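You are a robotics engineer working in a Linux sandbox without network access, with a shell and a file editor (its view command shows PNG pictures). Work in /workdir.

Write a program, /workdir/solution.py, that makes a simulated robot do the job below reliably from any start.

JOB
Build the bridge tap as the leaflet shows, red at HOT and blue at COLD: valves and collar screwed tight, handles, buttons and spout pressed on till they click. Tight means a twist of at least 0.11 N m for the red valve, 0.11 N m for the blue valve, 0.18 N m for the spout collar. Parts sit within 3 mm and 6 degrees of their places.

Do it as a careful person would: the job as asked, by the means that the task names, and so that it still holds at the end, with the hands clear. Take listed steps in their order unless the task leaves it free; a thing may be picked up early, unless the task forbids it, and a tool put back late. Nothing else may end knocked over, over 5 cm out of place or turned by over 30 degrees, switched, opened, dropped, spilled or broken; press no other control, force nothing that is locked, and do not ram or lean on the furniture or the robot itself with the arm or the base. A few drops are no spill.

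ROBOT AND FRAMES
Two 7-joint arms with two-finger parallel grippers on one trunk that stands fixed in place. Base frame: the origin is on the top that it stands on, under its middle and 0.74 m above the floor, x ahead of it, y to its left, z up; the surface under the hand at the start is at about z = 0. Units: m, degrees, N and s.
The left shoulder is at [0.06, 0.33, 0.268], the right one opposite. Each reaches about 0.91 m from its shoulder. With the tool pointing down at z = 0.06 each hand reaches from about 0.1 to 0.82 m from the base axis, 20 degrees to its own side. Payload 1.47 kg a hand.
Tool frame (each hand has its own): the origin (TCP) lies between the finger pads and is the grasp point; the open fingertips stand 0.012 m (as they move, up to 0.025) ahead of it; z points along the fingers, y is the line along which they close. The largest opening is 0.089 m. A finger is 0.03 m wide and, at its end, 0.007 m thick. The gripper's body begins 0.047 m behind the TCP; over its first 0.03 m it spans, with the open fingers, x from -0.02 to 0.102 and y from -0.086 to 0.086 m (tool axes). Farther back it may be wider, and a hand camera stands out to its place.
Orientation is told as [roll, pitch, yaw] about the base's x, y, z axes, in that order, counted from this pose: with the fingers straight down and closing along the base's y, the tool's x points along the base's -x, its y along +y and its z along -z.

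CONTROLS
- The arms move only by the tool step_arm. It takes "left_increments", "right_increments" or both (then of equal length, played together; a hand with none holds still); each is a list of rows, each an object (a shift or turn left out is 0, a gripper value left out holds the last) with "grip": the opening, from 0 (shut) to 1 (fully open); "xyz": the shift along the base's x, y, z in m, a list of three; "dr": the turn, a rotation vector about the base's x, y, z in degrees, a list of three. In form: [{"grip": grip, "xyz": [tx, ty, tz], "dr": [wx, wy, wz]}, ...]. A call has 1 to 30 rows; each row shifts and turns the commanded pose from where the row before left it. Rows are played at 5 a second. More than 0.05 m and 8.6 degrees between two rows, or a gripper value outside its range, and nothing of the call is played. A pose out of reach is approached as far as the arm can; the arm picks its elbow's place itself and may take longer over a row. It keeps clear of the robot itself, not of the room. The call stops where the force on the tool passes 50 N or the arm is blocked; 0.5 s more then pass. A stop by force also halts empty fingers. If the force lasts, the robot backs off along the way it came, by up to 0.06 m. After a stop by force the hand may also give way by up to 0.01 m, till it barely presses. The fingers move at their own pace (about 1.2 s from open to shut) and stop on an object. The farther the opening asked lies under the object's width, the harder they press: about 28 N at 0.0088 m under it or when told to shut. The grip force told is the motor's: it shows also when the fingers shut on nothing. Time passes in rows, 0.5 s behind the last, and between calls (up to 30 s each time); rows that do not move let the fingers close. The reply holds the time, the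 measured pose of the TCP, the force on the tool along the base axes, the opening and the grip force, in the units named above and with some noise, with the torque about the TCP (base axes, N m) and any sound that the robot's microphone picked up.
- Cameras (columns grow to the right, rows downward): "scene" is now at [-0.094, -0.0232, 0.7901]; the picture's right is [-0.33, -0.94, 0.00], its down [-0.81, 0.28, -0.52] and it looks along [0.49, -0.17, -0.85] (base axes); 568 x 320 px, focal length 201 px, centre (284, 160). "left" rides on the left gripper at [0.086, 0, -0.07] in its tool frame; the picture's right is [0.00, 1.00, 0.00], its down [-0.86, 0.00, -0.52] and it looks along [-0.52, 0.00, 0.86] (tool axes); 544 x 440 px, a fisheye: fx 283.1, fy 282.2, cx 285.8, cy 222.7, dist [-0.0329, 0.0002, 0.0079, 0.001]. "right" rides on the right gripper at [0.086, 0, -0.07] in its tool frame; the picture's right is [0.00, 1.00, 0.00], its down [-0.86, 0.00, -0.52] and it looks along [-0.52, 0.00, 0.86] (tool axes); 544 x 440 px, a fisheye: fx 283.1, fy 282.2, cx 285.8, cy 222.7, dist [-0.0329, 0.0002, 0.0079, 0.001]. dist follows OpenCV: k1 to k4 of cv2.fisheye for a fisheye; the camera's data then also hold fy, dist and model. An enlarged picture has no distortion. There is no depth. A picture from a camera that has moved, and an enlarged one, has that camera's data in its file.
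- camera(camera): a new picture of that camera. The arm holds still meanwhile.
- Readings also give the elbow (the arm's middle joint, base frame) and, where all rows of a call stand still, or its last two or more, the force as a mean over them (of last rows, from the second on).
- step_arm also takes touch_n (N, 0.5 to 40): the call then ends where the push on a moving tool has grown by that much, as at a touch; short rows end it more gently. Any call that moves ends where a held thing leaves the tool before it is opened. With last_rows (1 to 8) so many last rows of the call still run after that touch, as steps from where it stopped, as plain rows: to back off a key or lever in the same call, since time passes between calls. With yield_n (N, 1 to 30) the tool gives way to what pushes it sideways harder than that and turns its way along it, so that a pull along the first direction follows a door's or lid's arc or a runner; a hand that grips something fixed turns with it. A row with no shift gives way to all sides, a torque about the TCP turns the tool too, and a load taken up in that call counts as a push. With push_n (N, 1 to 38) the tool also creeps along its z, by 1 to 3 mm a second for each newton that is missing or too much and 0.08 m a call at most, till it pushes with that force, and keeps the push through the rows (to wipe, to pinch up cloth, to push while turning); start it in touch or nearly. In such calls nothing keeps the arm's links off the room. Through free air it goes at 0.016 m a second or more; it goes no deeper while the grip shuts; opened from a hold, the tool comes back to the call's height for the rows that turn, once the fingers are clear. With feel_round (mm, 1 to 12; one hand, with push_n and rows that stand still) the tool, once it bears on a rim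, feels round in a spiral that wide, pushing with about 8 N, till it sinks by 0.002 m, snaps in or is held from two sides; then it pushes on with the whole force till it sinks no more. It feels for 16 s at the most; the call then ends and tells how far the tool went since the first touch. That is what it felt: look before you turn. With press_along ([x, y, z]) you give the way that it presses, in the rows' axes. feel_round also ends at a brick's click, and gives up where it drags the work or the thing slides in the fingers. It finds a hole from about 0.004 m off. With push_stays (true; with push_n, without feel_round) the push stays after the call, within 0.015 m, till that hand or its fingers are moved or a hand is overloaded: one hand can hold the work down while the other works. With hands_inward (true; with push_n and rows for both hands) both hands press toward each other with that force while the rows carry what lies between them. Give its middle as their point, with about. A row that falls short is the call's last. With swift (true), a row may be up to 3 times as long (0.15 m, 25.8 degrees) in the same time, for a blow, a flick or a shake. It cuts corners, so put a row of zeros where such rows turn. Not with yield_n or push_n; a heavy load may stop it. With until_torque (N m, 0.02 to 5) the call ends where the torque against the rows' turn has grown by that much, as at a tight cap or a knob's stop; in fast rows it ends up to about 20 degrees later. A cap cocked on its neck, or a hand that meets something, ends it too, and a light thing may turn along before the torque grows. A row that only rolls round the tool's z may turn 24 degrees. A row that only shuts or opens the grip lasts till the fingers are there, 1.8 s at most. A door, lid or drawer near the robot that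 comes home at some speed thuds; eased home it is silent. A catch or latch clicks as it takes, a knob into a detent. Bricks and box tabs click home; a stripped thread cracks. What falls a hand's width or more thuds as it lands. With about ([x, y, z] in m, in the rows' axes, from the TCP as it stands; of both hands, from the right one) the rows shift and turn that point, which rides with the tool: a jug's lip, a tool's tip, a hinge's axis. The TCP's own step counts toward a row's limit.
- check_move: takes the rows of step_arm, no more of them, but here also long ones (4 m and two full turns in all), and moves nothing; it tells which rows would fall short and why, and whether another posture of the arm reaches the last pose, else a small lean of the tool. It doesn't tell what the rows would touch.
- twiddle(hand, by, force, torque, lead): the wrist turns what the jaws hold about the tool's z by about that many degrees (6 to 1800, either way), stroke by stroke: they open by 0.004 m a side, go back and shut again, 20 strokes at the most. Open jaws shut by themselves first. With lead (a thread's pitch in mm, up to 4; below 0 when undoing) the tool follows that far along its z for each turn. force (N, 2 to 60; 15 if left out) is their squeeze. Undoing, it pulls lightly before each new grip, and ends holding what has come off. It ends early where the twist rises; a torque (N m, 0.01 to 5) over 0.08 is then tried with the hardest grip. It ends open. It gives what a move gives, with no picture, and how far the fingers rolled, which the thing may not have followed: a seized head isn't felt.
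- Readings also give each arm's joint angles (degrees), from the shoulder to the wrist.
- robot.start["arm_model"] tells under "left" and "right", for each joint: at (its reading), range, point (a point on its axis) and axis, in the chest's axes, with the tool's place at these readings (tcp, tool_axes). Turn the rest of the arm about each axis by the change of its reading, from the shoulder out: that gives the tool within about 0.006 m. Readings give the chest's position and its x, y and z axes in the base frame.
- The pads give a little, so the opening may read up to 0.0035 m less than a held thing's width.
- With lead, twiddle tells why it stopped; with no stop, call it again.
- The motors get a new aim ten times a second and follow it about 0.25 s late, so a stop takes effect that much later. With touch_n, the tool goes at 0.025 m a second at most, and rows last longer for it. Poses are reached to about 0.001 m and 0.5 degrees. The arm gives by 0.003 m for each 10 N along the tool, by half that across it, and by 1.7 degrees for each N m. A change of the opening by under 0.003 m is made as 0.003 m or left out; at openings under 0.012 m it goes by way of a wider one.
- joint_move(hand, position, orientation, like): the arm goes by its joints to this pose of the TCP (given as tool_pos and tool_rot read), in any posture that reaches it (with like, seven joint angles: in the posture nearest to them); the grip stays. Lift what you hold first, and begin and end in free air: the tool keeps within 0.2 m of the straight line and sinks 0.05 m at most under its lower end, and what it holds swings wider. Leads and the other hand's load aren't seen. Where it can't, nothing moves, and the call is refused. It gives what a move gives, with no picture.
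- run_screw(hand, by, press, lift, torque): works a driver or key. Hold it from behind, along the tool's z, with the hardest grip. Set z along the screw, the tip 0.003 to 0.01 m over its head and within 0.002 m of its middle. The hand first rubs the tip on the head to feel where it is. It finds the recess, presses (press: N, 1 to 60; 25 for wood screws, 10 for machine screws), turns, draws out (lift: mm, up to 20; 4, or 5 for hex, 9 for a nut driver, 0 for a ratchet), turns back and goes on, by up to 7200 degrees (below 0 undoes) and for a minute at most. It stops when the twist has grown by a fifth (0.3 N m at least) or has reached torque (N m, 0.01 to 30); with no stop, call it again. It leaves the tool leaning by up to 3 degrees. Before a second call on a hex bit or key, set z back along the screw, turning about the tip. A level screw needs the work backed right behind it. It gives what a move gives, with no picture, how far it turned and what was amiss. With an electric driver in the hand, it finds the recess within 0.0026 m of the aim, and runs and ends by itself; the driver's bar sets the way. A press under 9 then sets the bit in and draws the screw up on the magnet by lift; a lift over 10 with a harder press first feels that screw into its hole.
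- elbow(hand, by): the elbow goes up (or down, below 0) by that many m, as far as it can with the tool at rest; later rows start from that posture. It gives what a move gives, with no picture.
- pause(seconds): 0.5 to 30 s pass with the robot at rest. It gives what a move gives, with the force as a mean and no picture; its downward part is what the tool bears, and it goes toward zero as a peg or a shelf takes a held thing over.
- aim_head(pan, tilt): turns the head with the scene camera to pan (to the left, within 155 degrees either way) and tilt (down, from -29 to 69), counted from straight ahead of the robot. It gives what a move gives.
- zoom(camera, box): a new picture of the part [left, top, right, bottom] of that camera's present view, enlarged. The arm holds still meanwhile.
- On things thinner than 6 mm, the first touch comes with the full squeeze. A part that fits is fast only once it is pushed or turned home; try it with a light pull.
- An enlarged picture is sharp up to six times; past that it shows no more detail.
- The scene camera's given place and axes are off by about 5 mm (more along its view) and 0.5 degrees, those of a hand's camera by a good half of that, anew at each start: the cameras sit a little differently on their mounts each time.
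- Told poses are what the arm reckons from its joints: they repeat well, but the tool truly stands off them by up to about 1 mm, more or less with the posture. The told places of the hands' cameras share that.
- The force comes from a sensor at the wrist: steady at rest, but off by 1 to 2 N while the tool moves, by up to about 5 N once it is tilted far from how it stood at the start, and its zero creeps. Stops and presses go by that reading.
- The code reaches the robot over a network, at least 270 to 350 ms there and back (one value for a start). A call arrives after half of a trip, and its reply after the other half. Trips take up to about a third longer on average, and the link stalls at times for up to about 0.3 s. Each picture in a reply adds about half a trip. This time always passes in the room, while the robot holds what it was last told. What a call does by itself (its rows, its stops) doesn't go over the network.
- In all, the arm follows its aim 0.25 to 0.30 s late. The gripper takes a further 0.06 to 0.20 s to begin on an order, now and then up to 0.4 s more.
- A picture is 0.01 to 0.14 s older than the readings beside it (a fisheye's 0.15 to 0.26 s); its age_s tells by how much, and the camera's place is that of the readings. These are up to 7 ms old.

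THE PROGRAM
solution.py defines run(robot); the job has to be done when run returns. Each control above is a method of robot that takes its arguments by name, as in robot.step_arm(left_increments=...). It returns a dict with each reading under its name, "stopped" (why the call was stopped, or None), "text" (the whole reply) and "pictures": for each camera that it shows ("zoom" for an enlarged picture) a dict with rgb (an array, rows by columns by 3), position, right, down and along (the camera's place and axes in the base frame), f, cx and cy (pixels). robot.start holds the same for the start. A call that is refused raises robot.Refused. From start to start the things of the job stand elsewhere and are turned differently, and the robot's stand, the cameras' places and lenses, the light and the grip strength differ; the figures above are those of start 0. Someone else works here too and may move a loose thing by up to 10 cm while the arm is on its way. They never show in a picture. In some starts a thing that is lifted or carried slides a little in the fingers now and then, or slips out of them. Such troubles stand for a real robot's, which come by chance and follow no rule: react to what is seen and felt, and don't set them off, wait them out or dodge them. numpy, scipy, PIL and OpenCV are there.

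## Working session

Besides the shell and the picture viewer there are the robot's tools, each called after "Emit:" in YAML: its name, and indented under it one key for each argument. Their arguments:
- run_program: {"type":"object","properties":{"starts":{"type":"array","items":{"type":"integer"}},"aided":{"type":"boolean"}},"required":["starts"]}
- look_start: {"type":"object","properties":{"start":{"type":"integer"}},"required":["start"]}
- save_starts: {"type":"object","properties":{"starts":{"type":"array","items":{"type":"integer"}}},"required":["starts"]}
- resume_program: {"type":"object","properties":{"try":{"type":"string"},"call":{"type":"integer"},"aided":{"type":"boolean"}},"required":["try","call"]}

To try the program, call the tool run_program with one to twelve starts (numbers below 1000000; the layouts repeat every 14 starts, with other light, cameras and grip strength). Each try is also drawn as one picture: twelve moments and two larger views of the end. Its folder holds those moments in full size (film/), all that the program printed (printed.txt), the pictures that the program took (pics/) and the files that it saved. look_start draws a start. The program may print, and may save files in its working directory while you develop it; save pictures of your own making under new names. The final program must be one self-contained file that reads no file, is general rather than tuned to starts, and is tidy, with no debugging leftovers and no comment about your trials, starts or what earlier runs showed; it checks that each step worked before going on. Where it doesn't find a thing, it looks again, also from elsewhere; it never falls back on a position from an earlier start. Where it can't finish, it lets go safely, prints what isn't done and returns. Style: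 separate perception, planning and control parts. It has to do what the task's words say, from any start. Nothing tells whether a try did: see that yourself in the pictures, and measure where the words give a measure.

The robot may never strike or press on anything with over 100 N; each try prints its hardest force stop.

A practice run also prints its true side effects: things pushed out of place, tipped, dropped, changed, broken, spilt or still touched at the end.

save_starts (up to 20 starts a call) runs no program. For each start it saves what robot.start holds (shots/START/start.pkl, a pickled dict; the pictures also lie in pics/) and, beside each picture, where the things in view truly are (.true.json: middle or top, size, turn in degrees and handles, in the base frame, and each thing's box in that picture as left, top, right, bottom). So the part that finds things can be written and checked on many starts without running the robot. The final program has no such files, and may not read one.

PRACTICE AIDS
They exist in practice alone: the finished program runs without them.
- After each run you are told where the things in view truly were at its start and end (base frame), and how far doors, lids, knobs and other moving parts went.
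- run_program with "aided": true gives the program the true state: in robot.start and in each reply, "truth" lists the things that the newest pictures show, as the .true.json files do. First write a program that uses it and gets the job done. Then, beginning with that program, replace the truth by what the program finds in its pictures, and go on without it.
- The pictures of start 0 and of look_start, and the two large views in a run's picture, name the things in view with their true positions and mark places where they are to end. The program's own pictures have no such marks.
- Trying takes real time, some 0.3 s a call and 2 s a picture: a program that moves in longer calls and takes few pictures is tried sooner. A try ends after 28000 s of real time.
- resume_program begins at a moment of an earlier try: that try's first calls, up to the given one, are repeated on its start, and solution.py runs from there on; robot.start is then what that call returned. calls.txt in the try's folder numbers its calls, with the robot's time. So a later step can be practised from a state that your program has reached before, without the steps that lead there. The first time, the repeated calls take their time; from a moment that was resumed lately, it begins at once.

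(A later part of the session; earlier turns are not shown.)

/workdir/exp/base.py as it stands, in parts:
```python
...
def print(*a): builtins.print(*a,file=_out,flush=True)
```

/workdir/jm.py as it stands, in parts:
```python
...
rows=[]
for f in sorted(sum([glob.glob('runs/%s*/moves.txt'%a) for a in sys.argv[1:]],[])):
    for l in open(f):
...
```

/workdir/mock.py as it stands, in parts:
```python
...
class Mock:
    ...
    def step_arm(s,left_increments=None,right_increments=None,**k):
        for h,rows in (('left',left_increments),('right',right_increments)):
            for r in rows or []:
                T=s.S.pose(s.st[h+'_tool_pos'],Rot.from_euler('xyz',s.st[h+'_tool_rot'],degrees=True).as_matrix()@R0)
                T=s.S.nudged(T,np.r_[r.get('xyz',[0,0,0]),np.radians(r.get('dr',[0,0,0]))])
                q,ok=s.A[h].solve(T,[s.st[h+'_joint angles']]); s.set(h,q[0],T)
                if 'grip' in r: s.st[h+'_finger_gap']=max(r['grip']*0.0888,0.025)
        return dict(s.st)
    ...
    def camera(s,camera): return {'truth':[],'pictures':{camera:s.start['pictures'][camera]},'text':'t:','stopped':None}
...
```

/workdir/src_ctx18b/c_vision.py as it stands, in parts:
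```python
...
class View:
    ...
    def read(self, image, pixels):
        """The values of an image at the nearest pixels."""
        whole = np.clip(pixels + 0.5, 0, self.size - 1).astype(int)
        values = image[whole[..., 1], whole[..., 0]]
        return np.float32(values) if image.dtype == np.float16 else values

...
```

```bash
cd /workdir && for r in 075 076 077 078; do echo == $r; cat runs/${r}_start150/printed.txt | cut -c1-900; done; cat exp/debug.py; cat exp/first.py
```

```text
== 075
{'right_tool_pos': [0.245, 0.0308, 0.141], 'right_tool_rot': [0.4, -75.0, 149.4], 'right_contact_force': [2.3, 1.0, -0.3], 'right_moment': [0.02, -0.11, 0.04], 'right_finger_gap': 0.0277, 'right_grasp_force': 27.7} stopped in row 4 (right hand): the force on the tool changed by as much as was asked; the commanded pose now lies on the row's line, as far along as the tool got None
right [{'name': 'red valve', 'centre': [0.229, 0.04, 0.137], 'size': [0.028, 0.024, 0.066], 'yaw': -119.0, 'tilt': 0, 'foot_top_z': [0.104, 0.17]}]
scene [{'name': 'red valve', 'centre': [0.229, 0.04, 0.137], 'size': [0.028, 0.024, 0.066], 'yaw': -119.0, 'tilt': 0, 'foot_top_z': [0.104, 0.17]}]
== 076
{'right_tool_pos': [0.2789, 0.0104, 0.1937], 'right_tool_rot': [0.4, -75.0, 149.4], 'right_contact_force': [-0.5, -0.1, 0.2], 'right_moment': [0.04, -0.02, 0.01], 'right_finger_gap': 0.0395, 'right_grasp_force': 0.1} None None
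right [{'name': 'red valve', 'centre': [0.12, 0.272, 0.012], 'size': [0.028, 0.024, 0.066], 'yaw': -65.0, 'tilt': 90, 'foot_top_z': [-0.006, 0.03]}]
scene [{'name': 'red valve', 'centre': [0.12, 0.272, 0.012], 'size': [0.028, 0.024, 0.066], 'yaw': -65.0, 'tilt': 90, 'foot_top_z': [-0.006, 0.03]}]
== 077
{'right_tool_pos': [0.2441, 0.031, 0.1412], 'right_tool_rot': [0.4, -75.0, 149.5], 'right_contact_force': [-0.1, -0.1, 0.0], 'right_mean force': [0.38, 0.23, -0.01], 'right_moment': [0.04, 0.01, 0.05], 'right_finger_gap': 0.0274, 'right_grasp_force': 0.1} None thud
right [{'name': 'red valve', 'centre': [0.12, 0.272, 0.012], 'size': [0.028, 0.024, 0.066], 'yaw': -65.0, 'tilt': 90, 'foot_top_z': [-0.006, 0.03]}]
scene [{'name': 'red valve', 'centre': [0.12, 0.272, 0.012], 'size': [0.028, 0.024, 0.066], 'yaw': -65.0, 'tilt': 90, 'foot_top_z': [-0.006, 0.03]}]
== 078
{'right_tool_pos': [0.2441, 0.031, 0.1412], 'right_tool_rot': [0.4, -75.0, 149.5], 'right_contact_force': [-0.2, -0.3, 0.2], 'right_mean force': [-0.16, -0.16, 0.1], 'right_moment': [0.03, -0.02, 0.01], 'right_finger_gap': 0.0391, 'right_grasp_force': 0.1} None None
right [{'name': 'red valve', 'centre': [0.12, 0.272, 0.012], 'size': [0.028, 0.024, 0.066], 'yaw': -65.0, 'tilt': 90, 'foot_top_z': [-0.006, 0.03]}]
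scene [{'name': 'red valve', 'centre': [0.12, 0.272, 0.012], 'size': [0.028, 0.024, 0.066], 'yaw': -65.0, 'tilt': 90, 'foot_top_z': [-0.006, 0.03]}]


# ---- development logging (not part of the final program) ----
import pickle, time, builtins, traceback
np.set_printoptions(precision=4, suppress=True, linewidth=220)
_out = open('out.txt', 'w'); _D = dict(views=[], events=[], link=None, zooms=0)
def _log(*a): builtins.print('%6.1f' % (_D['link'].readings['t'] if _D['link'] else 0), *a, file=_out, flush=True)
def _mm(v): return '[' + ' '.join('%.1f' % (1000 * x) for x in np.ravel(v)) + ']'
def _step(a, b): d = difference(a, b); return _mm(d[:3]) + '[' + ' '.join('%.1f' % x for x in np.degrees(d[3:])) + ']'
def _pack(t): return (t.kind.name, t.place.copy(), t.trust)
def _state(w): return dict(table=(w.table.place, w.table.half), tap=w.tap and _pack(w.tap), leaflet=w.leaflet and _pack(w.leaflet), hot=w.hot, loose=[_pack(t) for t in w.loose], mounted={SEATS.index(s): _pack(t) for s, t in w.mounted.items()}, fallen=[k.name for k in w.fallen])
def _event(kind, **k): _D['events'].append(dict(kind=kind, t=_D['link'].readings['t'], **k))
def _wrap(owner, name):
    def deco(f):
        old = getattr(owner, name) if owner else globals()[name]
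        new = lambda *a, **k: f(old, *a, **k)
        setattr(owner, name, new) if owner else globals().__setitem__(name, new)
    return deco
def _hwm():
    except Exception as e: return str(e)
_calls = open('moves.txt', 'w')
@_wrap(Link, 'call')
def _(old, s, name, **k):
    _D['link'] = s; _D['n'] = _D.get('n', 0) + 1
    try: r = old(s, name, **k)
    except Refusal as e: _log('REFUSED', str(e)[:200]); raise
    if name == 'zoom': _D['zooms'] += 1
    elif name == 'camera': pass
    else:
        h = k.get('hand') or ('left' if 'left_increments' in k else 'right'); rows = k.get(h + '_increments')
        builtins.print(_D['n'], r['t'], name[:4], h[0], (len(rows), {a: np.round(b, 4).tolist() for a, b in rows[0].items()}) if rows else np.round(k.get('like', [])), {a: b for a, b in k.items() if a in ('touch_n', 'until_torque', 'feel_round', 'push_n')} or '', '|', r[h + '_tool_pos'], r[h + '_tool_rot'], 'lag', _step(next(x for x in s.hands if x.side == h).tool, next(x for x in s.hands if x.side == h).target), 'F', r[h + '_contact_force'], 'M', r[h + '_moment'], r[h + '_finger_gap'], r[h + '_grasp_force'], np.round(r[h + '_joint angles']), r.get('heard') or '', (r['stopped'] or '')[:150], file=_calls, flush=True)
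        if r.get('heard'): _log('   heard', r['heard'], 'F', r[h + '_contact_force'])
        if r['stopped'] and not any(w in r['stopped'] for w in ('as was asked', 'push on')): _log('   stopped', _D['n'], r['stopped'][:170])
    return r
@_wrap(Hand, 'zoom')
def _(old, s, *a):
    v = old(s, *a); v.id = _D['zooms']
    _D['views'].append(dict(id=v.id, f=v.f, cx=v.centre[0] + .5, cy=v.centre[1] + .5, camera=v.camera, body=v.body, tool=v.screens[0][1], gap=s.gap, hand=s.side, t=s.link.readings['t'])); return v
@_wrap(None, 'stitched')
def _(old, views): v = old(views); v.id = tuple(x.id for x in views); return v
@_wrap(None, 'true_mount')
def _(old, mount, shots): m, share = old(mount, shots); _log('mount', _step(m, mount), '%.2f' % share); return m, share
@_wrap(World, 'find_fixtures')
def _(old, w, views): old(w, views); _log('fixtures', w.tap and (_mm(w.tap.place[:2, 3]), round(heading(w.tap.place[:3, 0]), 1), w.hot), w.leaflet and _mm(w.leaflet.place[:2, 3]))
@_wrap(World, 'update')
def _(old, w, view):
    _event('update', view=view.id, world=_state(w)); t = time.process_time(); won = old(w, view)
    _log(' view', view.id, '%.1fs' % (time.process_time() - t), ', '.join('%s%s %.2f' % (t.kind.name.replace('index ', '').replace('swan neck ', ''), '' if usual(t) else '(fallen)', t.trust) for t in won), '| missing', [k.name for k in w.missing()] or ''); return won
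@_wrap(None, 'in_fingers')
def _(old, view, thing, tool):
    _event('held', view=view.id, thing=_pack(thing)); new, share = old(view, thing, tool)
    _log('  held', view.id, _step(inverse(tool) @ new.place, inverse(tool) @ thing.place), '%.2f' % share); return new, share
@_wrap(World, 'align')
def _(old, w, view, seat, screens=()):
    _event('align', view=view.id, world=_state(w), seat=SEATS.index(seat), screens=[p for _, p in screens]); a = w.seat_pose(seat, 0); rise, share = old(w, view, seat, screens)
    _log('  align', view.id, _mm((w.seat_pose(seat, 0) - a)[:2, 3]), '->', _mm(w.seat_pose(seat, 0)[:2, 3]), 'yaw %.2f rise %.1f share %.2f' % (heading(w.tap.place[:3, 0]), rise * 1000, share)); return rise, share
@_wrap(World, 'on_seat')
def _(old, w, view, seat, rise):
    _event('on_seat', view=view.id, world=_state(w), seat=SEATS.index(seat), rise=rise); _D['sup'] = []; t = old(w, view, seat, rise)
    _log('  on_seat', view.id, _step(t.place, w.seat_pose(seat, seat.home)) if t else None, ' '.join('%.2f' % s for s in _D['sup'])); return t
@_wrap(World, 'best_on_seat')
def _(old, *a): t, s = old(*a); _D['sup'].append(s); return t, s
@_wrap(World, 'bareness')
def _(old, *a): s = old(*a); _D['sup'].append(s); return s
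@_wrap(Step, 'do')
def _(old, f): _D['world'] = f.world; _D['seat'] = f.seat; _log('=====', f.seat.name, 'call', _D['n'], _hwm()); return old(f)
@_wrap(Step, 'choose')
def _(old, f, thing, *a):
    t = time.process_time(); h, tr, d = old(f, thing, *a)
    if h is None: _log(' NO PLAN', _mm(thing.middle), '%.1fs' % (time.process_time() - t))
    else: _log(' plan', _mm(thing.middle), 'tilt %.0f' % angle(thing.place[:3, 2], UP), h.side, 'direct' if d else 'RELAY>%.0f' % angle(tr.goals[0, :3, 2], UP), 'cost %.1f gap %.1f lean %.0f/%.0f' % (tr.cost, tr.gap * 1000, angle((thing.place @ tr.grasp)[:3, 2], -UP), angle(tr.grasp[:3, 2], -UP)), '%.1fs' % (time.process_time() - t))
    return h, tr, d
@_wrap(Porter, 'found_again')
def _(old, f, h, thing):
    seen = old(f, h, thing); seen or _log(' NOT THERE'); return seen
@_wrap(Porter, 'as_planned')
def _(old, f, h, seen, thing, tr):
    ok = old(f, h, seen, thing, tr); _log(' again' if ok else ' NOT AS PLANNED', _step(seen.place, thing.place)); return ok
@_wrap(Porter, 'pick')
def _(old, f, h, thing, tr): old(f, h, thing, tr); _log(' picked gap', h.gap, h.reading('grasp_force'))
@_wrap(World, 'read_labels')
def _(old, w, views): old(w, views); _log('labels', w.hot)
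@_wrap(Hand, 'lower')
def _(old, h, depth, slack):
    z, a, n = h.force, h.held.place[:3, 3], _D['n']; ok = old(h, depth, slack); b = h.held.place[:3, 3]; c = (h.tool @ h.mount)[:3, 3]
    _log(' lower' if ok else ' STUCK', h.side[0], 'steps', _D['n'] - n - 1, 'foot', _mm(b), 'off', _mm((b - _D['world'].seat_pose(_D['seat'], _D['seat'].carried)[:3, 3]) @ spin(UP, heading(b - c))), 'F', np.round((h.force - z) @ spin(UP, heading(b - c)), 1)); return ok
@_wrap(Hand, 'press')
def _(old, h, zero):
    n, a = h.link.clicks, h.tool[:3, 3]; ok = old(h, zero); _log(' pressed' if h.link.clicks > n else ' NO CLICK' if ok else ' NO TOUCH', 'from z', _mm(a[2]), 'by', _mm(h.tool[:3, 3] - a)); return ok
@_wrap(Hand, 'swing')
def _(old, h, q):
    ok = old(h, q)
    if not ok: _log('STRAYED', h.side, np.round(q), np.round(h.joints))
    return ok
@_wrap(Space, 'route')
def _(old, s, a, b, trail, rng):
    t = time.process_time(); way = old(s, a, b, trail, rng); t = time.process_time() - t
    if way is None or t > 3: _log('NOWAY' if way is None else ' slow route', np.round(a), np.round(b), '%.1fs' % t, s.clearance(np.array([a, b])))
    return way
@_wrap(Step, 'stroke')
def _(old, f, h, stroke):
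    went = old(f, h, stroke)
    if f.tight: _log(' tight after %.0f' % f.screwed, 'M', h.reading('moment'), 'F', h.force, h.gap, h.side)
    return went
@_wrap(Porter, 'recover')
def _(old, f):
    import sys; e = sys.exc_info(); _log('TROUBLE', e[1], [x.name for x in traceback.extract_tb(e[2]) if x.name not in ('_', '<lambda>')], 'call', _D['n']); _D['troubles'] = _D.get('troubles', 0) + 1
    if _D['troubles'] > 12: raise SystemError('too many troubles')
    return old(f)
@_wrap(World, 'reconsider')
def _(old, w, views, thing):
    _event('reconsider', view=tuple(v.id for v in views), world=_state(w), thing=_pack(thing)); t = time.process_time(); new = old(w, views, thing)
    _log(' reconsider', [v.id for v in views], thing.kind.name, 'tilt %.0f' % angle(thing.place[:3, 2], UP), '->', new and ('tilt %.0f' % angle(new.place[:3, 2], UP), _mm(new.middle), '%.2f' % new.trust), '%.1fs' % (time.process_time() - t)); return new
@_wrap(Hand, 'sweep')
def _(old, h, e, n, c, s): _log(' SWEEP', h.side, 'top' if n[2, 3] > c[2, 3] + 0.005 else 'push', 'lean %.0f' % angle(c[:3, 2], -UP), _mm(s)); old(h, e, n, c, s)
@_wrap(Porter, 'dislodge')
def _(old, f, thing): _log(' DRAG', _mm(thing.middle)); old(f, thing)
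@_wrap(Hand, 'let_go')
def _(old, h, gap):
    t = h.held; low = apply(t.place, t.kind.shape.cloud)[:, 2].min()
    if low < 0.05: _log(' let go', _mm(t.middle), 'tilt %.0f lowest %.1f' % (angle(t.place[:3, 2], UP), low * 1000))
    return old(h, gap)
_run = run
def run(robot):
    try: _run(robot)
    except Exception: _log(traceback.format_exc()); builtins.print('CRASH', traceback.format_exc()[-300:])
    finally:
        _log('END troubles', _D.get('troubles', 0), 'MB', _hwm(), 'cpu %.0f' % time.process_time()); pickle.dump(dict(views=_D['views'], events=_D['events']), open('log.pkl', 'wb'))


# ---- practice harness: only the first step, stopped at its first trouble ----
def _run(robot):
    crew = Crew(robot); crew.survey(); st = Step(Porter(crew), SEATS[0]); _D['world'] = crew.world; _D['seat'] = SEATS[0]
    try: st.bring(0); _log('SET IN')
    except Trouble as e: _log('FAILED', e)
```

```bash
cd /workdir && ls runs/*/moves.txt | wc -l; for f in $(ls runs/0[4-7]*/moves.txt); do grep -H "'touch_n': 2.5" $f | grep -E "\(4, \{'xyz': \[-?0.0, -?0.0, -0.0017" | sed -E "s/runs\///; s/\/moves.txt//; s/step (l|r) \(4.*touch_n': 2.5\}/\1/; s/\[ *-?[0-9]+\. .*\] +//" | cut -c1-200; done > /tmp/last.txt; wc -l /tmp/last.txt; grep -c stopped /tmp/last.txt; grep stopped /tmp/last.txt | cut -c1-190 | head -70
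```

```text
151
19 /tmp/last.txt
16
040_start76:98 173.3 r | [0.2455, 0.0311, 0.1452] [1.7, -74.6, 147.2] lag [0.2 -0.6 6.7][-0.2 0.0 -0.1] F [-0.6, -0.8, -0.1] M [-0.13, -0.09, -0.02] 0.0276 27.6 stopped in row 2 (right hand)
040_start80:188 346.5 r | [0.2462, -0.131, 0.1405] [-23.3, -89.5, -126.3] lag [0.5 0.7 6.1][0.1 -0.3 0.1] F [0.4, 0.3, -0.4] M [0.06, -0.08, 0.0] 0.0276 27.5 stopped in row 2 (right hand): t
040_start82:114 208.0 r | [0.2414, -0.1449, 0.1388] [75.1, -89.7, 155.7] lag [0.6 0.0 4.3][-0.2 -0.0 -0.0] F [0.3, 0.1, -0.2] M [0.04, -0.07, 0.1] 0.0276 27.8 stopped in row 4 (right hand): 
040_start86:252 475.2 r | [0.2456, -0.3304, 0.1413] [-18.6, -89.2, -131.9] lag [0.8 0.4 6.9][0.1 -0.2 0.1] F [0.4, -0.1, -0.4] M [-0.07, -0.06, 0.01] 0.0271 28.2 stopped in row 3 (right hand
043_start86:107 195.3 r | [0.2453, -0.1689, 0.1394] [-122.7, -90.0, -87.8] lag [0.4 -0.3 3.1][-0.1 0.2 -0.1] F [0.0, 0.4, -0.4] M [-0.04, -0.03, 0.0] 0.0276 27.9 stopped in row 4 (right hand
043_start93:130 243.4 l | [0.2452, -0.151, 0.1321] [-122.1, -89.6, -28.7] lag [-0.7 0.1 0.5][0.0 -0.0 0.1] F [-2.5, 1.6, 0.2] M [-0.05, -0.01, 0.13] 0.0275 27.2 stopped in row 4 (left hand):
043_start93:256 467.7 r | [0.2456, -0.3489, 0.14] [149.9, -89.1, 1.2] lag [0.4 -0.1 6.5][-0.0 0.1 0.0] F [-0.2, -0.3, -0.6] M [0.01, -0.14, -0.17] 0.0272 28.1 stopped in row 2 (right hand): 
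043_start96:104 186.3 r | [0.2418, -0.1461, 0.1364] [-149.5, -89.7, 20.3] lag [0.1 1.2 4.1][0.3 -0.1 0.1] F [0.0, 2.9, -3.4] M [-0.13, 0.13, 0.19] 0.0275 28.0 stopped in row 4 (right hand): 
043_start97:73 137.0 l | [0.2405, -0.1478, 0.1418] [-0.1, 59.9, 49.6] lag [-0.1 -0.4 7.0][-0.0 0.2 -0.0] F [-0.3, 0.2, 0.1] M [-0.13, 0.04, 0.1] 0.0275 28.1 stopped in row 3 (left hand): the
044_start101:241 441.8 r | [0.4135, -0.3452, 0.1426] [-52.6, -89.9, -72.2] lag [0.8 0.9 6.4][0.2 -0.2 -0.0] F [1.3, 3.0, -2.0] M [-0.04, 0.0, 0.15] 0.0277 27.4 stopped in row 3 (right hand):
044_start103:155 271.6 r | [0.2419, -0.2272, 0.1409] [-0.6, -75.1, -129.5] lag [0.0 0.4 4.1][0.1 -0.1 -0.0] F [-0.8, 0.3, -0.9] M [-0.11, -0.07, -0.02] 0.0275 27.4 stopped in row 4 (right ha
044_start104:99 171.7 r | [0.2441, 0.0313, 0.144] [-0.3, -76.1, 150.4] lag [0.7 0.7 5.2][-0.0 -0.2 0.0] F [0.7, 0.7, -0.8] M [-0.03, -0.04, -0.1] 0.0275 27.5 stopped in row 3 (right hand): t
044_start108:70 118.7 r | [0.2408, 0.0272, 0.1449] [0.0, -75.2, 130.0] lag [0.8 0.2 4.0][0.1 -0.1 0.0] F [0.7, -0.2, -0.7] M [-0.04, -0.2, -0.18] 0.0276 27.7 stopped in row 4 (right hand): t
059_start129:122 618.5 r | [0.2937, -0.2351, 0.1449] [1.3, -75.2, 173.2] lag [0.3 1.1 4.5][-0.1 0.0 -0.0] F [0.5, 3.7, -1.3] M [-0.11, 0.08, 0.41] 0.0276 28.1 stopped in row 4 (right hand): 
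060_start0:185 365.3 r | [0.2744, -0.2147, 0.1331] [3.2, -89.8, -87.9] lag [-0.4 0.4 0.4][-0.3 0.1 0.1] F [-1.0, -0.1, -1.0] M [0.0, 0.01, -0.07] 0.0275 28.5 stopped in row 4 (right hand): t
069_start5:80 147.1 r | [0.2285, -0.0604, 0.1522] [0.3, -1.8, 20.3] lag [1.0 0.4 6.4][0.3 -0.3 -0.1] F [0.9, 0.2, -0.9] M [-0.03, -0.05, 0.01] 0.024 28.3 stopped in row 4 (right hand): the f
```

```bash
cd /workdir && cat > t98.py <<'E'
import re,glob,ast
rows=[]
for f in sorted(glob.glob('runs/0[4-7]*/moves.txt')):
    L=open(f).read().splitlines()
    for i,l in enumerate(L):
        if "'touch_n': 2.5" not in l: continue
        m=re.search(r"\((\d+), \{'xyz': (\[.*?\])",l)
        if not m: continue
        n=int(m.group(1)); d=ast.literal_eval(m.group(2))
        if abs(n*d[2]+0.007)>0.0005: continue
        def g(l):
            p=re.search(r"\| (\[.*?\]) (\[.*?\]) lag.* F (\[.*?\]) M (\[.*?\]) (\S+) (\S+)",l); return [ast.literal_eval(x) for x in p.groups()]
        a=g(L[i-1]); b=g(l)
        if not .02<b[4]<.03: continue
        rows.append((f.split('/')[1],l.split()[0],round((a[0][2]-b[0][2])*1000,1),round(b[1][1]),[round(y-x,1) for x,y in zip(a[2],b[2])],'stop' if 'stopped' in l else '', [ (re.search(r"\] (thud|click|snap|pop)",x) or [0,''])[1] for x in L[i+1:i+4]]))
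print(len(rows), sum(r[5]=='stop' for r in rows))
import numpy as np
print(np.histogram([r[2] for r in rows],bins=np.arange(0,9,.5)))
for r in rows:
    if r[2]<5.5 or any(r[6]): print(r)
E
python3 t98.py
```

```text
70 60
(array([ 3,  5,  3,  5,  1,  3,  5,  4,  1,  3,  6,  7,  6, 12,  4,  1,  0]), array([0. , 0.5, 1. , 1.5, 2. , 2.5, 3. , 3.5, 4. , 4.5, 5. , 5.5, 6. ,
       6.5, 7. , 7.5, 8. , 8.5]))
('040_start76', '98', 0.1, -75, [-0.3, 1.3, -0.1], 'stop', ['', '', ''])
('040_start80', '69', 0.6, -75, [-0.8, -0.3, 1.4], 'stop', ['', '', ''])
('040_start80', '188', 0.8, -90, [0.0, -0.8, 0.2], 'stop', ['', '', ''])
('040_start82', '114', 2.6, -90, [-0.1, 0.3, 0.0], 'stop', ['', '', ''])
('040_start82', '237', 0.9, -76, [-0.8, -0.3, 0.8], 'stop', ['', '', ''])
('040_start83', '72', 1.6, 60, [0.4, 0.3, 0.9], 'stop', ['', '', ''])
('040_start83', '199', 5.0, -89, [-1.2, 0.8, -0.3], 'stop', ['', '', ''])
('040_start85', '189', 0.7, -90, [-2.9, 1.0, -1.3], 'stop', ['', '', ''])
('040_start86', '252', 0.3, -89, [-0.8, -0.1, 0.1], 'stop', ['', '', ''])
('040_start89', '166', 3.9, -75, [0.6, 0.3, 0.8], 'stop', ['', '', ''])
('043_start86', '107', 3.9, -90, [-0.9, 0.1, -0.2], 'stop', ['', '', ''])
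('043_start86', '230', 3.2, -90, [0.4, 0.4, 0.2], 'stop', ['', '', ''])
('043_start90', '106', 1.7, -77, [-0.1, 0.2, 0.4], 'stop', ['', '', ''])
('043_start90', '221', 4.9, -30, [-0.4, 0.6, 0.6], 'stop', ['', '', ''])
('043_start91', '85', 5.3, -89, [-1.1, 0.1, 0.8], 'stop', ['', '', ''])
('043_start93', '256', 0.8, -89, [-0.7, -0.6, -0.4], 'stop', ['', '', ''])
('043_start94', '76', 1.1, -76, [0.1, 0.5, 1.6], 'stop', ['', '', ''])
('043_start96', '104', 3.0, -90, [0.4, -2.0, -2.3], 'stop', ['', '', ''])
('043_start97', '73', 0.0, 60, [-0.1, -0.2, 0.2], 'stop', ['', '', ''])
('043_start97', '185', 5.4, 89, [0.0, -0.2, 0.9], 'stop', ['', '', ''])
('044_start100', '214', 1.5, -75, [-0.3, -0.1, 1.2], 'stop', ['', '', ''])
('044_start101', '241', 1.4, -90, [0.4, -0.3, -4.3], 'stop', ['', '', ''])
('044_start102', '212', 1.4, -75, [-0.1, 0.6, 0.6], 'stop', ['', '', ''])
('044_start103', '155', 3.2, -75, [0.1, -0.5, 0.6], 'stop', ['', '', ''])
('044_start104', '99', 3.0, -76, [-1.3, -1.3, -2.1], 'stop', ['', '', ''])
('044_start104', '227', 4.4, -30, [-0.2, 0.2, 1.5], 'stop', ['', '', ''])
('044_start105', '81', 4.8, -90, [1.6, 0.6, 0.5], 'stop', ['', '', ''])
('044_start105', '206', 3.8, -90, [-2.6, -0.4, -1.0], 'stop', ['', '', ''])
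('044_start106', '206', 5.3, -13, [0.6, 0.1, 0.6], 'stop', ['', '', ''])
('044_start107', '120', 2.6, 90, [1.2, 1.3, -1.6], 'stop', ['', '', ''])
('044_start108', '70', 2.8, -75, [-1.5, 0.4, -0.3], 'stop', ['', '', ''])
('044_start108', '185', 5.2, -89, [-2.4, -2.0, -1.0], 'stop', ['', '', ''])
('044_start99', '233', 3.3, -89, [-0.2, 0.2, -2.3], 'stop', ['', '', ''])
('049_start128', '99', 1.7, -58, [0.3, -0.2, 0.9], 'stop', ['', '', ''])
('050_start5', '66', 5.2, 0, [-0.7, 0.2, 1.1], 'stop', ['', '', ''])
('059_start129', '122', 2.3, -75, [-0.7, -2.3, -1.0], 'stop', ['', '', ''])
('060_start0', '382', 4.8, -89, [0.1, 0.0, 1.0], 'stop', ['', '', ''])
('069_start5', '80', 1.8, -2, [-1.6, -0.5, -2.0], 'stop', ['', '', ''])
('074_start150', '89', 3.9, -75, [-0.6, -0.2, 0.1], 'stop', ['', '', ''])
```

```bash
cd /workdir && cat > exp/rel.py <<'E'
import numpy as np
MODE = 'MODE_'
def show(tag, r):
    print(tag, r['right_tool_pos'], r['right_tool_rot'], 'F', r['right_contact_force'], 'M', r['right_moment'], r['right_finger_gap'], r['right_grasp_force'], r.get('heard'), (r.get('stopped') or '')[:40])
def truth(robot):
    r = robot.camera(camera='scene')
    print('   ', [(t['centre'], t.get('tilt'), t.get('yaw')) for t in r['truth'] if t['name'] == 'red valve'])
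def run(robot):
    r = robot.start; show('start', r)
    if MODE == 'wait':
        for _ in range(3):
            r = robot.step_arm(right_increments=[{}] * 3); show('rest', r); truth(robot)
    if MODE == 'null':
        for _ in range(4):
            f = np.array(r['right_contact_force']) - (-0.2, -0.2, 0.1)
            r = robot.step_arm(right_increments=[{'xyz': (f * (0.0002, 0.0002, 0)).tolist()}, {}, {}]); show('null', r)
        truth(robot)
    if MODE == 'down':
        for _ in range(4):
            f = np.array(r['right_contact_force']) - (-0.2, -0.2, 0.1)
            r = robot.step_arm(right_increments=[{'xyz': (f * (0.0002, 0.0002, 0) - (0, 0, 0.001)).tolist()}, {}, {}]); show('down', r)
        truth(robot)
    gap = r['right_finger_gap']
    for g in (gap, gap + 0.003, 0.04):
        r = robot.step_arm(right_increments=[{'grip': g / 0.0888}, {}]); show('open', r)
    truth(robot)
E
sed 's/MODE_/wait/' exp/rel.py > solution.py
```

```text
(no output)
```

Emit:
resume_program:
  try: "073_start150"
  call: 89
  aided: true

```text
start 150: the program ran to its end; ended at 170 s after 10 calls; force stops 0; side effects: none; picture: runs/079_start150/film.png
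truly, at the start (base frame, m): valve shroud middle [0.161, -0.06, 0.016], turned 126.0 degrees; valve shroud middle [0.346, -0.181, 0.016], turned -164.0 degrees; nylon bush middle [0.155, -0.212, 0.013], turned -19.0 degrees; red valve middle [0.141, 0.142, 0.012], turned -26.0 degrees; cross handle middle [0.29, 0.396, 0.011], turned 110.0 degrees; red index button middle [0.141, 0.004, 0.008], turned 96.0 degrees; blue valve middle [0.275, 0.291, 0.012], turned 28.0 degrees; cross handle middle [0.407, 0.347, 0.011], turned 66.0 degrees; blue index button middle [0.354, 0.252, 0.008], turned -123.0 degrees; spout collar middle [0.199, -0.324, 0.013], turned -38.0 degrees; swan neck spout middle [0.356, -0.465, 0.092], turned 14.0 degrees; leaflet middle [0.556, -0.026, 0.133], turned -101.0 degrees; valve block middle [0.259, 0.223, 0.01], turned -67.0 degrees
truly, at the end (base frame, m): valve shroud middle [0.161, -0.06, 0.016], turned 126.0 degrees; valve shroud middle [0.346, -0.181, 0.016], turned -164.0 degrees; nylon bush middle [0.155, -0.212, 0.013], turned -19.0 degrees; red valve middle [0.325, 0.043, 0.012], turned -50.0 degrees; cross handle middle [0.29, 0.396, 0.011], turned 110.0 degrees; red index button middle [0.141, 0.004, 0.008], turned 96.0 degrees; blue valve middle [0.275, 0.291, 0.012], turned 28.0 degrees; cross handle middle [0.407, 0.347, 0.011], turned 66.0 degrees; blue index button middle [0.354, 0.252, 0.008], turned -123.0 degrees; spout collar middle [0.199, -0.324, 0.013], turned -38.0 degrees; swan neck spout middle [0.356, -0.465, 0.092], turned 14.0 degrees; valve block middle [0.259, 0.223, 0.01], turned -67.0 degrees; leaflet middle [0.556, -0.026, 0.133], turned -101.0 degrees
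start [0.245, 0.0308, 0.141] [0.4, -75.0, 149.4] F [2.3, 1.0, -0.3] M [0.02, -0.11, 0.04] 0.0277 27.7 None stopped in row 4 (right hand): the force
rest [0.245, 0.0308, 0.141] [0.4, -75.0, 149.4] F [2.2, 1.1, -0.4] M [0.03, -0.09, 0.04] 0.0277 28.0 None 
    [([0.229, 0.04, 0.137], 0, -119.0)]
rest [0.245, 0.0308, 0.141] [0.4, -75.0, 149.4] F [2.3, 1.2, -0.3] M [0.02, -0.1, 0.07] 0.0277 28.0 None 
    [([0.229, 0.04, 0.137], 1, -119.0)]
rest [0.245, 0.0308, 0.141] [0.4, -75.0, 149.4] F [2.0, 1.3, -0.3] M [0.01, -0.12, 0.06] 0.0277 28.1 None 
    [([0.229, 0.04, 0.137], 1, -119.0)]
open [0.2442, 0.0308, 0.1411] [0.4, -75.0, 149.5] F [0.1, -0.6, 0.3] M [0.03, -0.02, -0.01] 0.0277 0.1 None 
open [0.2442, 0.0308, 0.1411] [0.4, -75.0, 149.5] F [0.1, -0.4, 0.3] M [0.03, -0.02, 0.02] 0.0304 0.0 None 
open [0.2443, 0.0308, 0.1411] [0.4, -75.0, 149.5] F [0.0, -0.5, 0.3] M [0.03, -0.02, 0.0] 0.0403 0.0 None 
    [([0.325, 0.043, 0.012], 90, -50.0)]
```

```bash
cd /workdir && sed 's/MODE_/null/' exp/rel.py > solution.py
```

```text
(no output)
```

Emit:
resume_program:
  try: "073_start150"
  call: 89
  aided: true

```text
start 150: the program ran to its end; ended at 170 s after 9 calls; force stops 0; side effects: none; picture: runs/080_start150/film.png
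truly, at the start (base frame, m): valve shroud middle [0.161, -0.06, 0.016], turned 126.0 degrees; valve shroud middle [0.346, -0.181, 0.016], turned -164.0 degrees; nylon bush middle [0.155, -0.212, 0.013], turned -19.0 degrees; red valve middle [0.141, 0.142, 0.012], turned -26.0 degrees; cross handle middle [0.29, 0.396, 0.011], turned 110.0 degrees; red index button middle [0.141, 0.004, 0.008], turned 96.0 degrees; blue valve middle [0.275, 0.291, 0.012], turned 28.0 degrees; cross handle middle [0.407, 0.347, 0.011], turned 66.0 degrees; blue index button middle [0.354, 0.252, 0.008], turned -123.0 degrees; spout collar middle [0.199, -0.324, 0.013], turned -38.0 degrees; swan neck spout middle [0.356, -0.465, 0.092], turned 14.0 degrees; leaflet middle [0.556, -0.026, 0.133], turned -101.0 degrees; valve block middle [0.259, 0.223, 0.01], turned -67.0 degrees
truly, at the end (base frame, m): valve shroud middle [0.161, -0.06, 0.016], turned 126.0 degrees; valve shroud middle [0.346, -0.181, 0.016], turned -164.0 degrees; nylon bush middle [0.155, -0.212, 0.013], turned -19.0 degrees; red valve middle [0.23, 0.04, 0.134], turned -118.0 degrees; cross handle middle [0.29, 0.396, 0.011], turned 110.0 degrees; red index button middle [0.141, 0.004, 0.008], turned 96.0 degrees; blue valve middle [0.275, 0.291, 0.012], turned 28.0 degrees; cross handle middle [0.407, 0.347, 0.011], turned 66.0 degrees; blue index button middle [0.354, 0.252, 0.008], turned -123.0 degrees; spout collar middle [0.199, -0.324, 0.013], turned -38.0 degrees; swan neck spout middle [0.356, -0.465, 0.092], turned 14.0 degrees; valve block middle [0.259, 0.223, 0.01], turned -67.0 degrees; leaflet middle [0.556, -0.026, 0.133], turned -101.0 degrees
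start [0.245, 0.0308, 0.141] [0.4, -75.0, 149.4] F [2.3, 1.0, -0.3] M [0.02, -0.11, 0.04] 0.0277 27.7 None stopped in row 4 (right hand): the force
null [0.245, 0.0308, 0.141] [0.4, -75.0, 149.4] F [2.2, 1.1, -0.4] M [0.03, -0.09, 0.04] 0.0277 28.0 None 
null [0.2451, 0.0308, 0.1409] [0.7, -75.1, 149.2] F [0.5, 0.7, 0.0] M [0.01, -0.05, 0.08] 0.0277 28.3 None 
null [0.2451, 0.0308, 0.1409] [0.7, -75.1, 149.2] F [-0.1, 0.4, 0.2] M [-0.03, -0.11, 0.05] 0.0277 27.4 None 
null [0.2451, 0.0309, 0.1409] [0.7, -75.1, 149.2] F [-0.2, 0.6, -0.3] M [0.0, -0.05, 0.08] 0.0277 28.3 None 
    [([0.229, 0.04, 0.137], 0, -119.0)]
open [0.2449, 0.0316, 0.1412] [0.9, -75.1, 149.1] F [-0.8, -0.8, 0.5] M [0.0, -0.03, 0.07] 0.0277 0.6 None 
open [0.245, 0.0316, 0.1411] [0.8, -75.1, 149.1] F [-0.3, -0.2, 0.3] M [0.02, -0.03, 0.03] 0.0304 0.0 None 
open [0.245, 0.0316, 0.1411] [0.9, -75.1, 149.1] F [-0.4, 0.2, 0.4] M [-0.01, -0.06, 0.07] 0.0395 0.0 None 
    [([0.23, 0.04, 0.134], 0, -118.0)]
```

```bash
cd /workdir && cat > t99.py <<'E'
import re,glob,ast,numpy as np,collections
rows=[]
def g(l):
    p=re.search(r"\| (\[.*?\]) (\[.*?\]) lag.* F (\[.*?\]) M (\[.*?\]) (\S+) (\S+)",l); return [ast.literal_eval(x) for x in p.groups()]
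for f in sorted(glob.glob('runs/0[4-7]*/moves.txt')):
    L=open(f).read().splitlines()
    for i in range(1,len(L)-3):
        if all("(2, {'grip'" in L[i+k] for k in range(3)) and "(2, {'grip'" not in L[i-1]:
            a=g(L[i-1]); b=g(L[i+2])
            if a[0][2]<0.1: continue
            d=np.array(a[2])-b[2]
            rows.append((f.split('/')[1],L[i].split()[0],a[4],round(a[0][2],3),round(np.hypot(*d[:2]),1),round(d[2],1),[ (re.search(r"\] (thud|click|snap|pop)",x) or [0,''])[1] for x in L[i:i+4]]))
print(len(rows))
for name,lo,hi in (('button',.016,.0205),('spout',.0205,.023),('valve',.023,.0285),('bush',.0285,.032),('shroud',.035,.039),('collar',.039,.043),('handle',.043,.05)):
    R=[r for r in rows if lo<r[2]<=hi]
    print(name,len(R),np.histogram([r[4] for r in R],bins=[0,1,2,3,4,6,10,50])[0],[r for r in R if any(r[6])])
E
python3 t99.py; sed 's/MODE_/down/' exp/rel.py > solution.py
```

```text
379
button 72 [49 12  6  5  0  0  0] [('061_start0', '386', 0.0183, 0.187, np.float64(0.2), np.float64(-0.1), ['', 'thud', '', '']), ('061_start0', '601', 0.018, 0.201, np.float64(0.1), np.float64(-0.6), ['thud', '', '', '']), ('066_start5', '597', 0.0188, 0.105, np.float64(0.4), np.float64(-0.6), ['', 'thud', '', ''])]
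spout 29 [20  6  1  2  0  0  0] []
valve 71 [54 11  5  1  0  0  0] []
bush 33 [30  2  0  1  0  0  0] []
shroud 67 [64  3  0  0  0  0  0] [('070_start3', '293', 0.036, 0.108, np.float64(0.1), np.float64(-0.7), ['thud', '', '', ''])]
collar 36 [27  3  5  1  0  0  0] []
handle 65 [37 17  8  2  1  0  0] []
```

Emit:
resume_program:
  try: "073_start150"
  call: 89
  aided: true

```text
start 150: the program ran to its end; ended at 170 s after 9 calls; force stops 0; side effects: none; picture: runs/081_start150/film.png
truly, at the start (base frame, m): valve shroud middle [0.161, -0.06, 0.016], turned 126.0 degrees; valve shroud middle [0.346, -0.181, 0.016], turned -164.0 degrees; nylon bush middle [0.155, -0.212, 0.013], turned -19.0 degrees; red valve middle [0.141, 0.142, 0.012], turned -26.0 degrees; cross handle middle [0.29, 0.396, 0.011], turned 110.0 degrees; red index button middle [0.141, 0.004, 0.008], turned 96.0 degrees; blue valve middle [0.275, 0.291, 0.012], turned 28.0 degrees; cross handle middle [0.407, 0.347, 0.011], turned 66.0 degrees; blue index button middle [0.354, 0.252, 0.008], turned -123.0 degrees; spout collar middle [0.199, -0.324, 0.013], turned -38.0 degrees; swan neck spout middle [0.356, -0.465, 0.092], turned 14.0 degrees; leaflet middle [0.556, -0.026, 0.133], turned -101.0 degrees; valve block middle [0.259, 0.223, 0.01], turned -67.0 degrees
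truly, at the end (base frame, m): valve shroud middle [0.161, -0.06, 0.016], turned 126.0 degrees; valve shroud middle [0.346, -0.181, 0.016], turned -164.0 degrees; nylon bush middle [0.155, -0.212, 0.013], turned -19.0 degrees; red valve middle [0.23, 0.04, 0.134], turned -119.0 degrees; cross handle middle [0.29, 0.396, 0.011], turned 110.0 degrees; red index button middle [0.141, 0.004, 0.008], turned 96.0 degrees; blue valve middle [0.275, 0.291, 0.012], turned 28.0 degrees; cross handle middle [0.407, 0.347, 0.011], turned 66.0 degrees; blue index button middle [0.354, 0.252, 0.008], turned -123.0 degrees; spout collar middle [0.199, -0.324, 0.013], turned -38.0 degrees; swan neck spout middle [0.356, -0.465, 0.092], turned 14.0 degrees; valve block middle [0.259, 0.223, 0.01], turned -67.0 degrees; leaflet middle [0.556, -0.026, 0.133], turned -101.0 degrees
start [0.245, 0.0308, 0.141] [0.4, -75.0, 149.4] F [2.3, 1.0, -0.3] M [0.02, -0.11, 0.04] 0.0277 27.7 None stopped in row 4 (right hand): the force
down [0.2448, 0.0307, 0.1404] [0.4, -75.1, 149.4] F [2.4, 0.7, 0.7] M [0.02, -0.08, 0.06] 0.0277 28.1 None 
down [0.245, 0.0309, 0.1391] [0.7, -75.1, 149.2] F [1.1, 1.3, -0.6] M [0.0, -0.05, 0.04] 0.0277 27.9 None 
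down [0.2452, 0.0312, 0.1375] [0.7, -75.1, 149.2] F [1.3, 1.7, -2.4] M [0.01, -0.1, -0.02] 0.0277 27.8 None 
down [0.2452, 0.0312, 0.1375] [0.7, -75.1, 149.2] F [-0.1, 0.1, 0.0] M [0.02, -0.03, 0.01] 0.0277 28.6 None 
    [([0.23, 0.04, 0.134], 0, -119.0)]
open [0.2452, 0.0312, 0.1374] [0.7, -75.1, 149.1] F [-0.1, 0.1, 0.3] M [0.01, -0.02, 0.06] 0.0277 0.8 None 
open [0.2452, 0.0312, 0.1373] [0.7, -75.1, 149.1] F [-0.2, 0.0, 0.1] M [0.02, 0.0, 0.04] 0.0304 0.1 None 
open [0.2453, 0.0312, 0.1373] [0.8, -75.1, 149.1] F [-0.3, 0.1, 0.2] M [0.01, -0.02, 0.05] 0.0395 0.0 None 
    [([0.23, 0.04, 0.134], 0, -119.0)]
```

```bash
cd /workdir && cat src/b_room.py src/f_plan.py
```

```text
class Obstacles:
    """Rounded boxes to keep clear of."""

    def __init__(self, blocks):
        places, halves, corners = (np.array(column) for column in zip(*blocks))
        self.centres, self.axes, self.halves, self.corners = places[:, :3, 3], places[:, :3, :3], halves, corners
        self.radii = np.linalg.norm(halves, axis=1) + corners

    def clearance(self, spheres, far=0.04):
        """How far each sphere is from the nearest box; far at the most."""
        flat = spheres.reshape(-1, 4)
        low, high = (flat[:, :3] - flat[:, 3:]).min(0, initial=9), (flat[:, :3] + flat[:, 3:]).max(0, initial=-9)
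        outside = np.linalg.norm(np.clip(self.centres, low, high) - self.centres, axis=1)
        near = np.flatnonzero(outside < self.radii + far)
        i, k = np.nonzero(cdist(flat[:, :3], self.centres[near]) < flat[:, 3:] + self.radii[near] + far)
        k = near[k]
        q = np.abs(np.einsum("ni,nij->nj", flat[i, :3] - self.centres[k], self.axes[k])) - self.halves[k]
        side = np.hypot(*np.maximum(q[:, :2], 0).T) + np.minimum(q[:, :2].max(1), 0) - self.corners[k]
        gap = np.hypot(np.maximum(side, 0), np.maximum(q[:, 2], 0)) + np.minimum(np.maximum(side, q[:, 2]), 0)
        least = np.full(len(flat), far)
        np.minimum.at(least, i, gap - flat[i, 3])
        return least.reshape(spheres.shape[:-1])


class Table:
    """The table top: x runs towards the wall behind it."""

    def __init__(self, place, depth, width):
        self.place, self.half = place, np.array([depth, width]) / 2

    def inside(self, points):
        """How far points are within the table's edges."""
        return (self.half - np.abs(apply(inverse(self.place), points)[..., :2])).min(-1)

    def cells(self, spacing):
        """Points spread evenly over the top."""
        x, y = (np.arange(spacing - half, half - spacing / 2, spacing) for half in self.half)
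        return apply(self.place, np.stack(np.meshgrid(x, y, [0.0]), -1).reshape(-1, 3))

    def blocks(self):
        """The top itself, the wall behind it and whatever stands at its ends."""
        x, y = self.half
        return [(self.place @ pose(centre), half, 0.0) for centre, half in (
            ((0, 0, -0.5), (2, 2, 0.5)), ((x + 0.48, 0, 1), (0.5, 2, 1)),
            ((0, y + 0.55, 0), (2, 0.5, 0.2)), ((0, -y - 0.55, 0), (2, 0.5, 0.2)))]


def blocks_of(things):
    return [(thing.place @ place, half, corner) for thing in things for place, half, corner in thing.kind.shape.blocks]


class Space:
    """The free space of one arm while the other stands still. Clearances are net of safety margins.

    Elbow and hand stay above floor, for as long as it is not known what stands on the table.
    """

    def __init__(self, arm, other, blocks, gap, load=None, floor=-1.0):
        feet = [(pose(arm.shoulder * (1, side, 0)) @ place, half, corner)
                for side in (-1, 1) for place, half, corner in FOOT_ZONE.blocks]
        self.arm, self.obstacles, self.other, self.floor = arm, Obstacles(blocks + MAST.blocks + feet), other, floor
        self.gap, self.hand = gap, hand_cover(gap) if load is None else np.vstack([hand_cover(gap), load])
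        self.hand_margin = np.where(self.hand[:, 2] > -0.035, 0.001, 0.004)
        self.link = np.r_[arm.link, np.full(len(self.hand), 7)]
        self.cover = np.vstack([arm.cover, np.c_[apply(arm.home, self.hand[:, :3]), self.hand[:, 3]]])
        self.margin = np.r_[np.full(len(arm.link), 0.01), self.hand_margin]
        self.bulky = (self.cover[:, 3] > 0.009) | (np.arange(len(self.link)) % 4 == 0)

    def hand_clearance(self, tools):
        """The clearance of the gripper alone at these tool poses."""
        fixed, rooms = np.vstack([self.other, self.arm.cover[self.arm.link == 0]]), []
        for batch in np.array_split(tools, 1 + len(tools) // BATCH):
            spheres = carried(self.hand, batch)
            rooms.append(np.minimum((self.obstacles.clearance(spheres) - self.hand_margin).min(1),
                                    between(spheres[:, self.bulky[len(self.arm.link):]], fixed) - OWN_MARGIN))
        return np.concatenate(rooms)

    def within_reach(self, tools):
        """Which tool poses are not too far from the shoulder, nor like one that the arm has balked at."""
        good = np.linalg.norm(tools[..., :3, 3] - 0.25 * tools[..., :3, 2] - self.arm.shoulder, axis=-1) < 0.76
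        for T in self.arm.balked:
            good &= np.linalg.norm((tools - T) * (0.04, 0.04, 0.04, 1), axis=(-2, -1)) > 0.02
        return good

    def clearance(self, Q):
        """The clearance of the whole arm in these postures."""
        if len(Q) > BATCH:
            return np.concatenate([self.clearance(Q[k:k + BATCH]) for k in range(0, len(Q), BATCH)])
        spheres = place_cover(self.arm.frames(Q), self.cover, self.link)
        moving = self.link >= 2
        least = (self.obstacles.clearance(spheres[:, moving]) - self.margin[moving]).min(1)
        least = np.minimum(least, between(spheres[:, moving & self.bulky], self.other) - OWN_MARGIN)
        least = np.minimum(least, (spheres[..., 2] - spheres[..., 3])[:, self.link >= 3].min(1) - self.floor)
        for outer, inner in ((7, (0, 1, 2, 3, 4)), (6, (0, 1, 2)), (5, (0, 1)), (4, (0,))):
            a, b = spheres[:, (self.link == outer) & self.bulky], spheres[:, np.isin(self.link, inner)]
            least = np.minimum(least, between(a, b) - (OWN_MARGIN if outer >= 6 else 0.005))
        return least

    def narrowest(self, a, b, floor):
        """The least clearance on the joints' straight way between two postures, or one that is under a floor."""
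        way, least = np.linspace(a, b, 2 + int(np.abs(b - a) @ JOINT_SWEEP / 0.02)), np.inf
        for k in range(min(3, len(way))):
            if least >= floor:
                least = min(least, self.clearance(way[k::3]).min())
        return least

    def stepping_stones(self, start, goal):
        """Postures that are likely to help on a way: both ends lifted or drawn back, and poised ones between them."""
        ends, stones = np.array([start, goal]), []
        for end, T in zip(ends, self.arm.tool(ends)):
            inward = unit((self.arm.shoulder - T[:3, 3]) * (1, 1, 0))
            shifts = [UP * (height - T[2, 3]) for height in (0.15, 0.25, 0.35, 0.45) if height > T[2, 3]]
            shifts += [UP * 0.05, -0.05 * T[:3, 2], 0.1 * (UP - T[:3, 2]), 0.08 * (UP + inward)]
            postures, reached = self.arm.solve(np.array([shifted(T, shift) for shift in shifts]), [end] * len(shifts))
            stones += list(postures[reached])
        hubs = self.arm.poised(np.linspace(self.arm.bearing(start), self.arm.bearing(goal), 5))
        hubs[..., 6] = np.linspace(start[6], goal[6], 5)
        return np.vstack([*stones, *hubs, np.linspace(start, goal, 5)[1:-1]])

    def route(self, start, goal, trail, rng):
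        """Postures from start to goal between which the joints can go straight, or None.

        The way is the shortest through a net of postures. Till the net holds one, it is widened, by the trail
        along which the arm has come and at random, and less clearance is asked for.
        """
        nodes, new, tested = np.array([start, goal]), self.stepping_stones(start, goal), {}
        for spread, wish in ((0.05, 15), (0.08, 15), (0.04, 8), (0.12, 8), (0.03, 2), (0.08, 2), (0.2, 2), (0.1, 2)):
            nodes = np.vstack([nodes, new[(self.arm.slack(new) > 3) & (self.clearance(new) > 0)]])
            way = self.shortest(nodes, wish * MM, tested)
            if way is not None:
                return way
            parents = np.r_[(0, 1) * 8, rng.integers(len(nodes), size=20)]
            new = np.vstack([nodes[parents] + rng.normal(0, spread, (len(parents), 7)) / JOINT_SWEEP, *trail])
            trail = ()
        return None

    def shortest(self, nodes, wish, tested):
        """The shortest way from the first node to the second, low links counting for more.

        It keeps as clear as is wished, or as its ends are. tested keeps the clearances of links between nodes.
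        """
        low, rooms = 30 * np.maximum(0.16 - self.arm.tool(nodes)[:, 2, 3], 0), self.clearance(nodes)
        lengths = 0.1 + cdist(nodes * JOINT_SWEEP, nodes * JOINT_SWEEP, "cityblock") * (1 + np.maximum.outer(low, low))
        tightest = np.minimum.outer(rooms, rooms)
        lengths[tightest < min(wish, *rooms[:2])] = np.inf
        need = np.minimum(wish, tightest - 0.002)
        for _ in range(120):
            for a, b in (link for link, room in tested.items() if room < need[link]):
                lengths[a, b] = lengths[b, a] = np.inf
            onward, way = dijkstra(lengths, indices=1, return_predecessors=True)[1], [0]
            if onward[0] < 0:
                break
            while way[-1] != 1:
                way.append(onward[way[-1]])
            for link in zip(way, way[1:]):
                if link not in tested:
                    tested[link] = self.narrowest(*nodes[list(link)], min(need[link], 0.002))
                if tested[link] < need[link]:
                    break
            else:
                return nodes[way]
        return None

    def postures(self, chains, now, steady=False):
        """For chains of tool poses (n x m x 4 x 4), the best posture to begin each with, and its cost.

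        With steady, the last joint is to be near the middle of its range.
        """
        chains = np.asarray(chains)
        costs, best = np.full(len(chains), np.inf), np.zeros((len(chains), 7))
        live = np.flatnonzero(self.within_reach(chains).all(1)) if len(chains) else []
        if len(live):
            live = live[self.hand_clearance(chains[live].reshape(-1, 4, 4)).reshape(len(live), -1).min(1) > 0]
        if len(live) == 0:
            return best, costs
        seeds = [np.vstack([now, self.arm.seeds(chains[i, 0])]) for i in live]
        owner = np.repeat(live, len(seeds[0]))
        Q, good = self.arm.solve(chains[owner, 0], np.vstack(seeds), rounds=24, ease=0.3)
        track, owner = Q[good, None], owner[good]
        for k in range(1, chains.shape[1]):
            Q, good = self.arm.solve(chains[owner, k], track[:, -1], rounds=8)
            good &= np.abs(Q - track[:, -1])[:, :6].max(1) < 35
            track, owner = np.concatenate([track, Q[:, None]], 1)[good], owner[good]
        good = self.arm.slack(track).min(1) > 6
        track, owner = track[good], owner[good]
        cost = self.arm.strain(track.reshape(-1, 7)).reshape(track.shape[:2]).mean(1)
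        cost += np.abs(track[:, 0] - now) @ JOINT_SWEEP * 0.25 + steady * np.abs(track[:, 0, 6]) / 60
        while (cost < costs[owner] - 0.1).any():
            order = np.argsort(cost)
            order = order[cost[order] < costs[owner[order]] - 0.1]
            next_ = order[np.unique(owner[order], return_index=True)[1]]
            room = self.clearance(track[next_].reshape(-1, 7)).reshape(len(next_), -1)
            total = cost[next_] + np.where(room > 0, 20 * np.maximum(0.015 - room, 0), np.inf).mean(1)
            better = total < costs[owner[next_]]
            best[owner[next_[better]]], costs[owner[next_[better]]] = track[next_[better], 0], total[better]
            for i in next_:
                cost[(owner == owner[i]) & (np.abs(track[:, 0] - track[i, 0]).max(1) < 8)] = np.inf
        return best, costs
```

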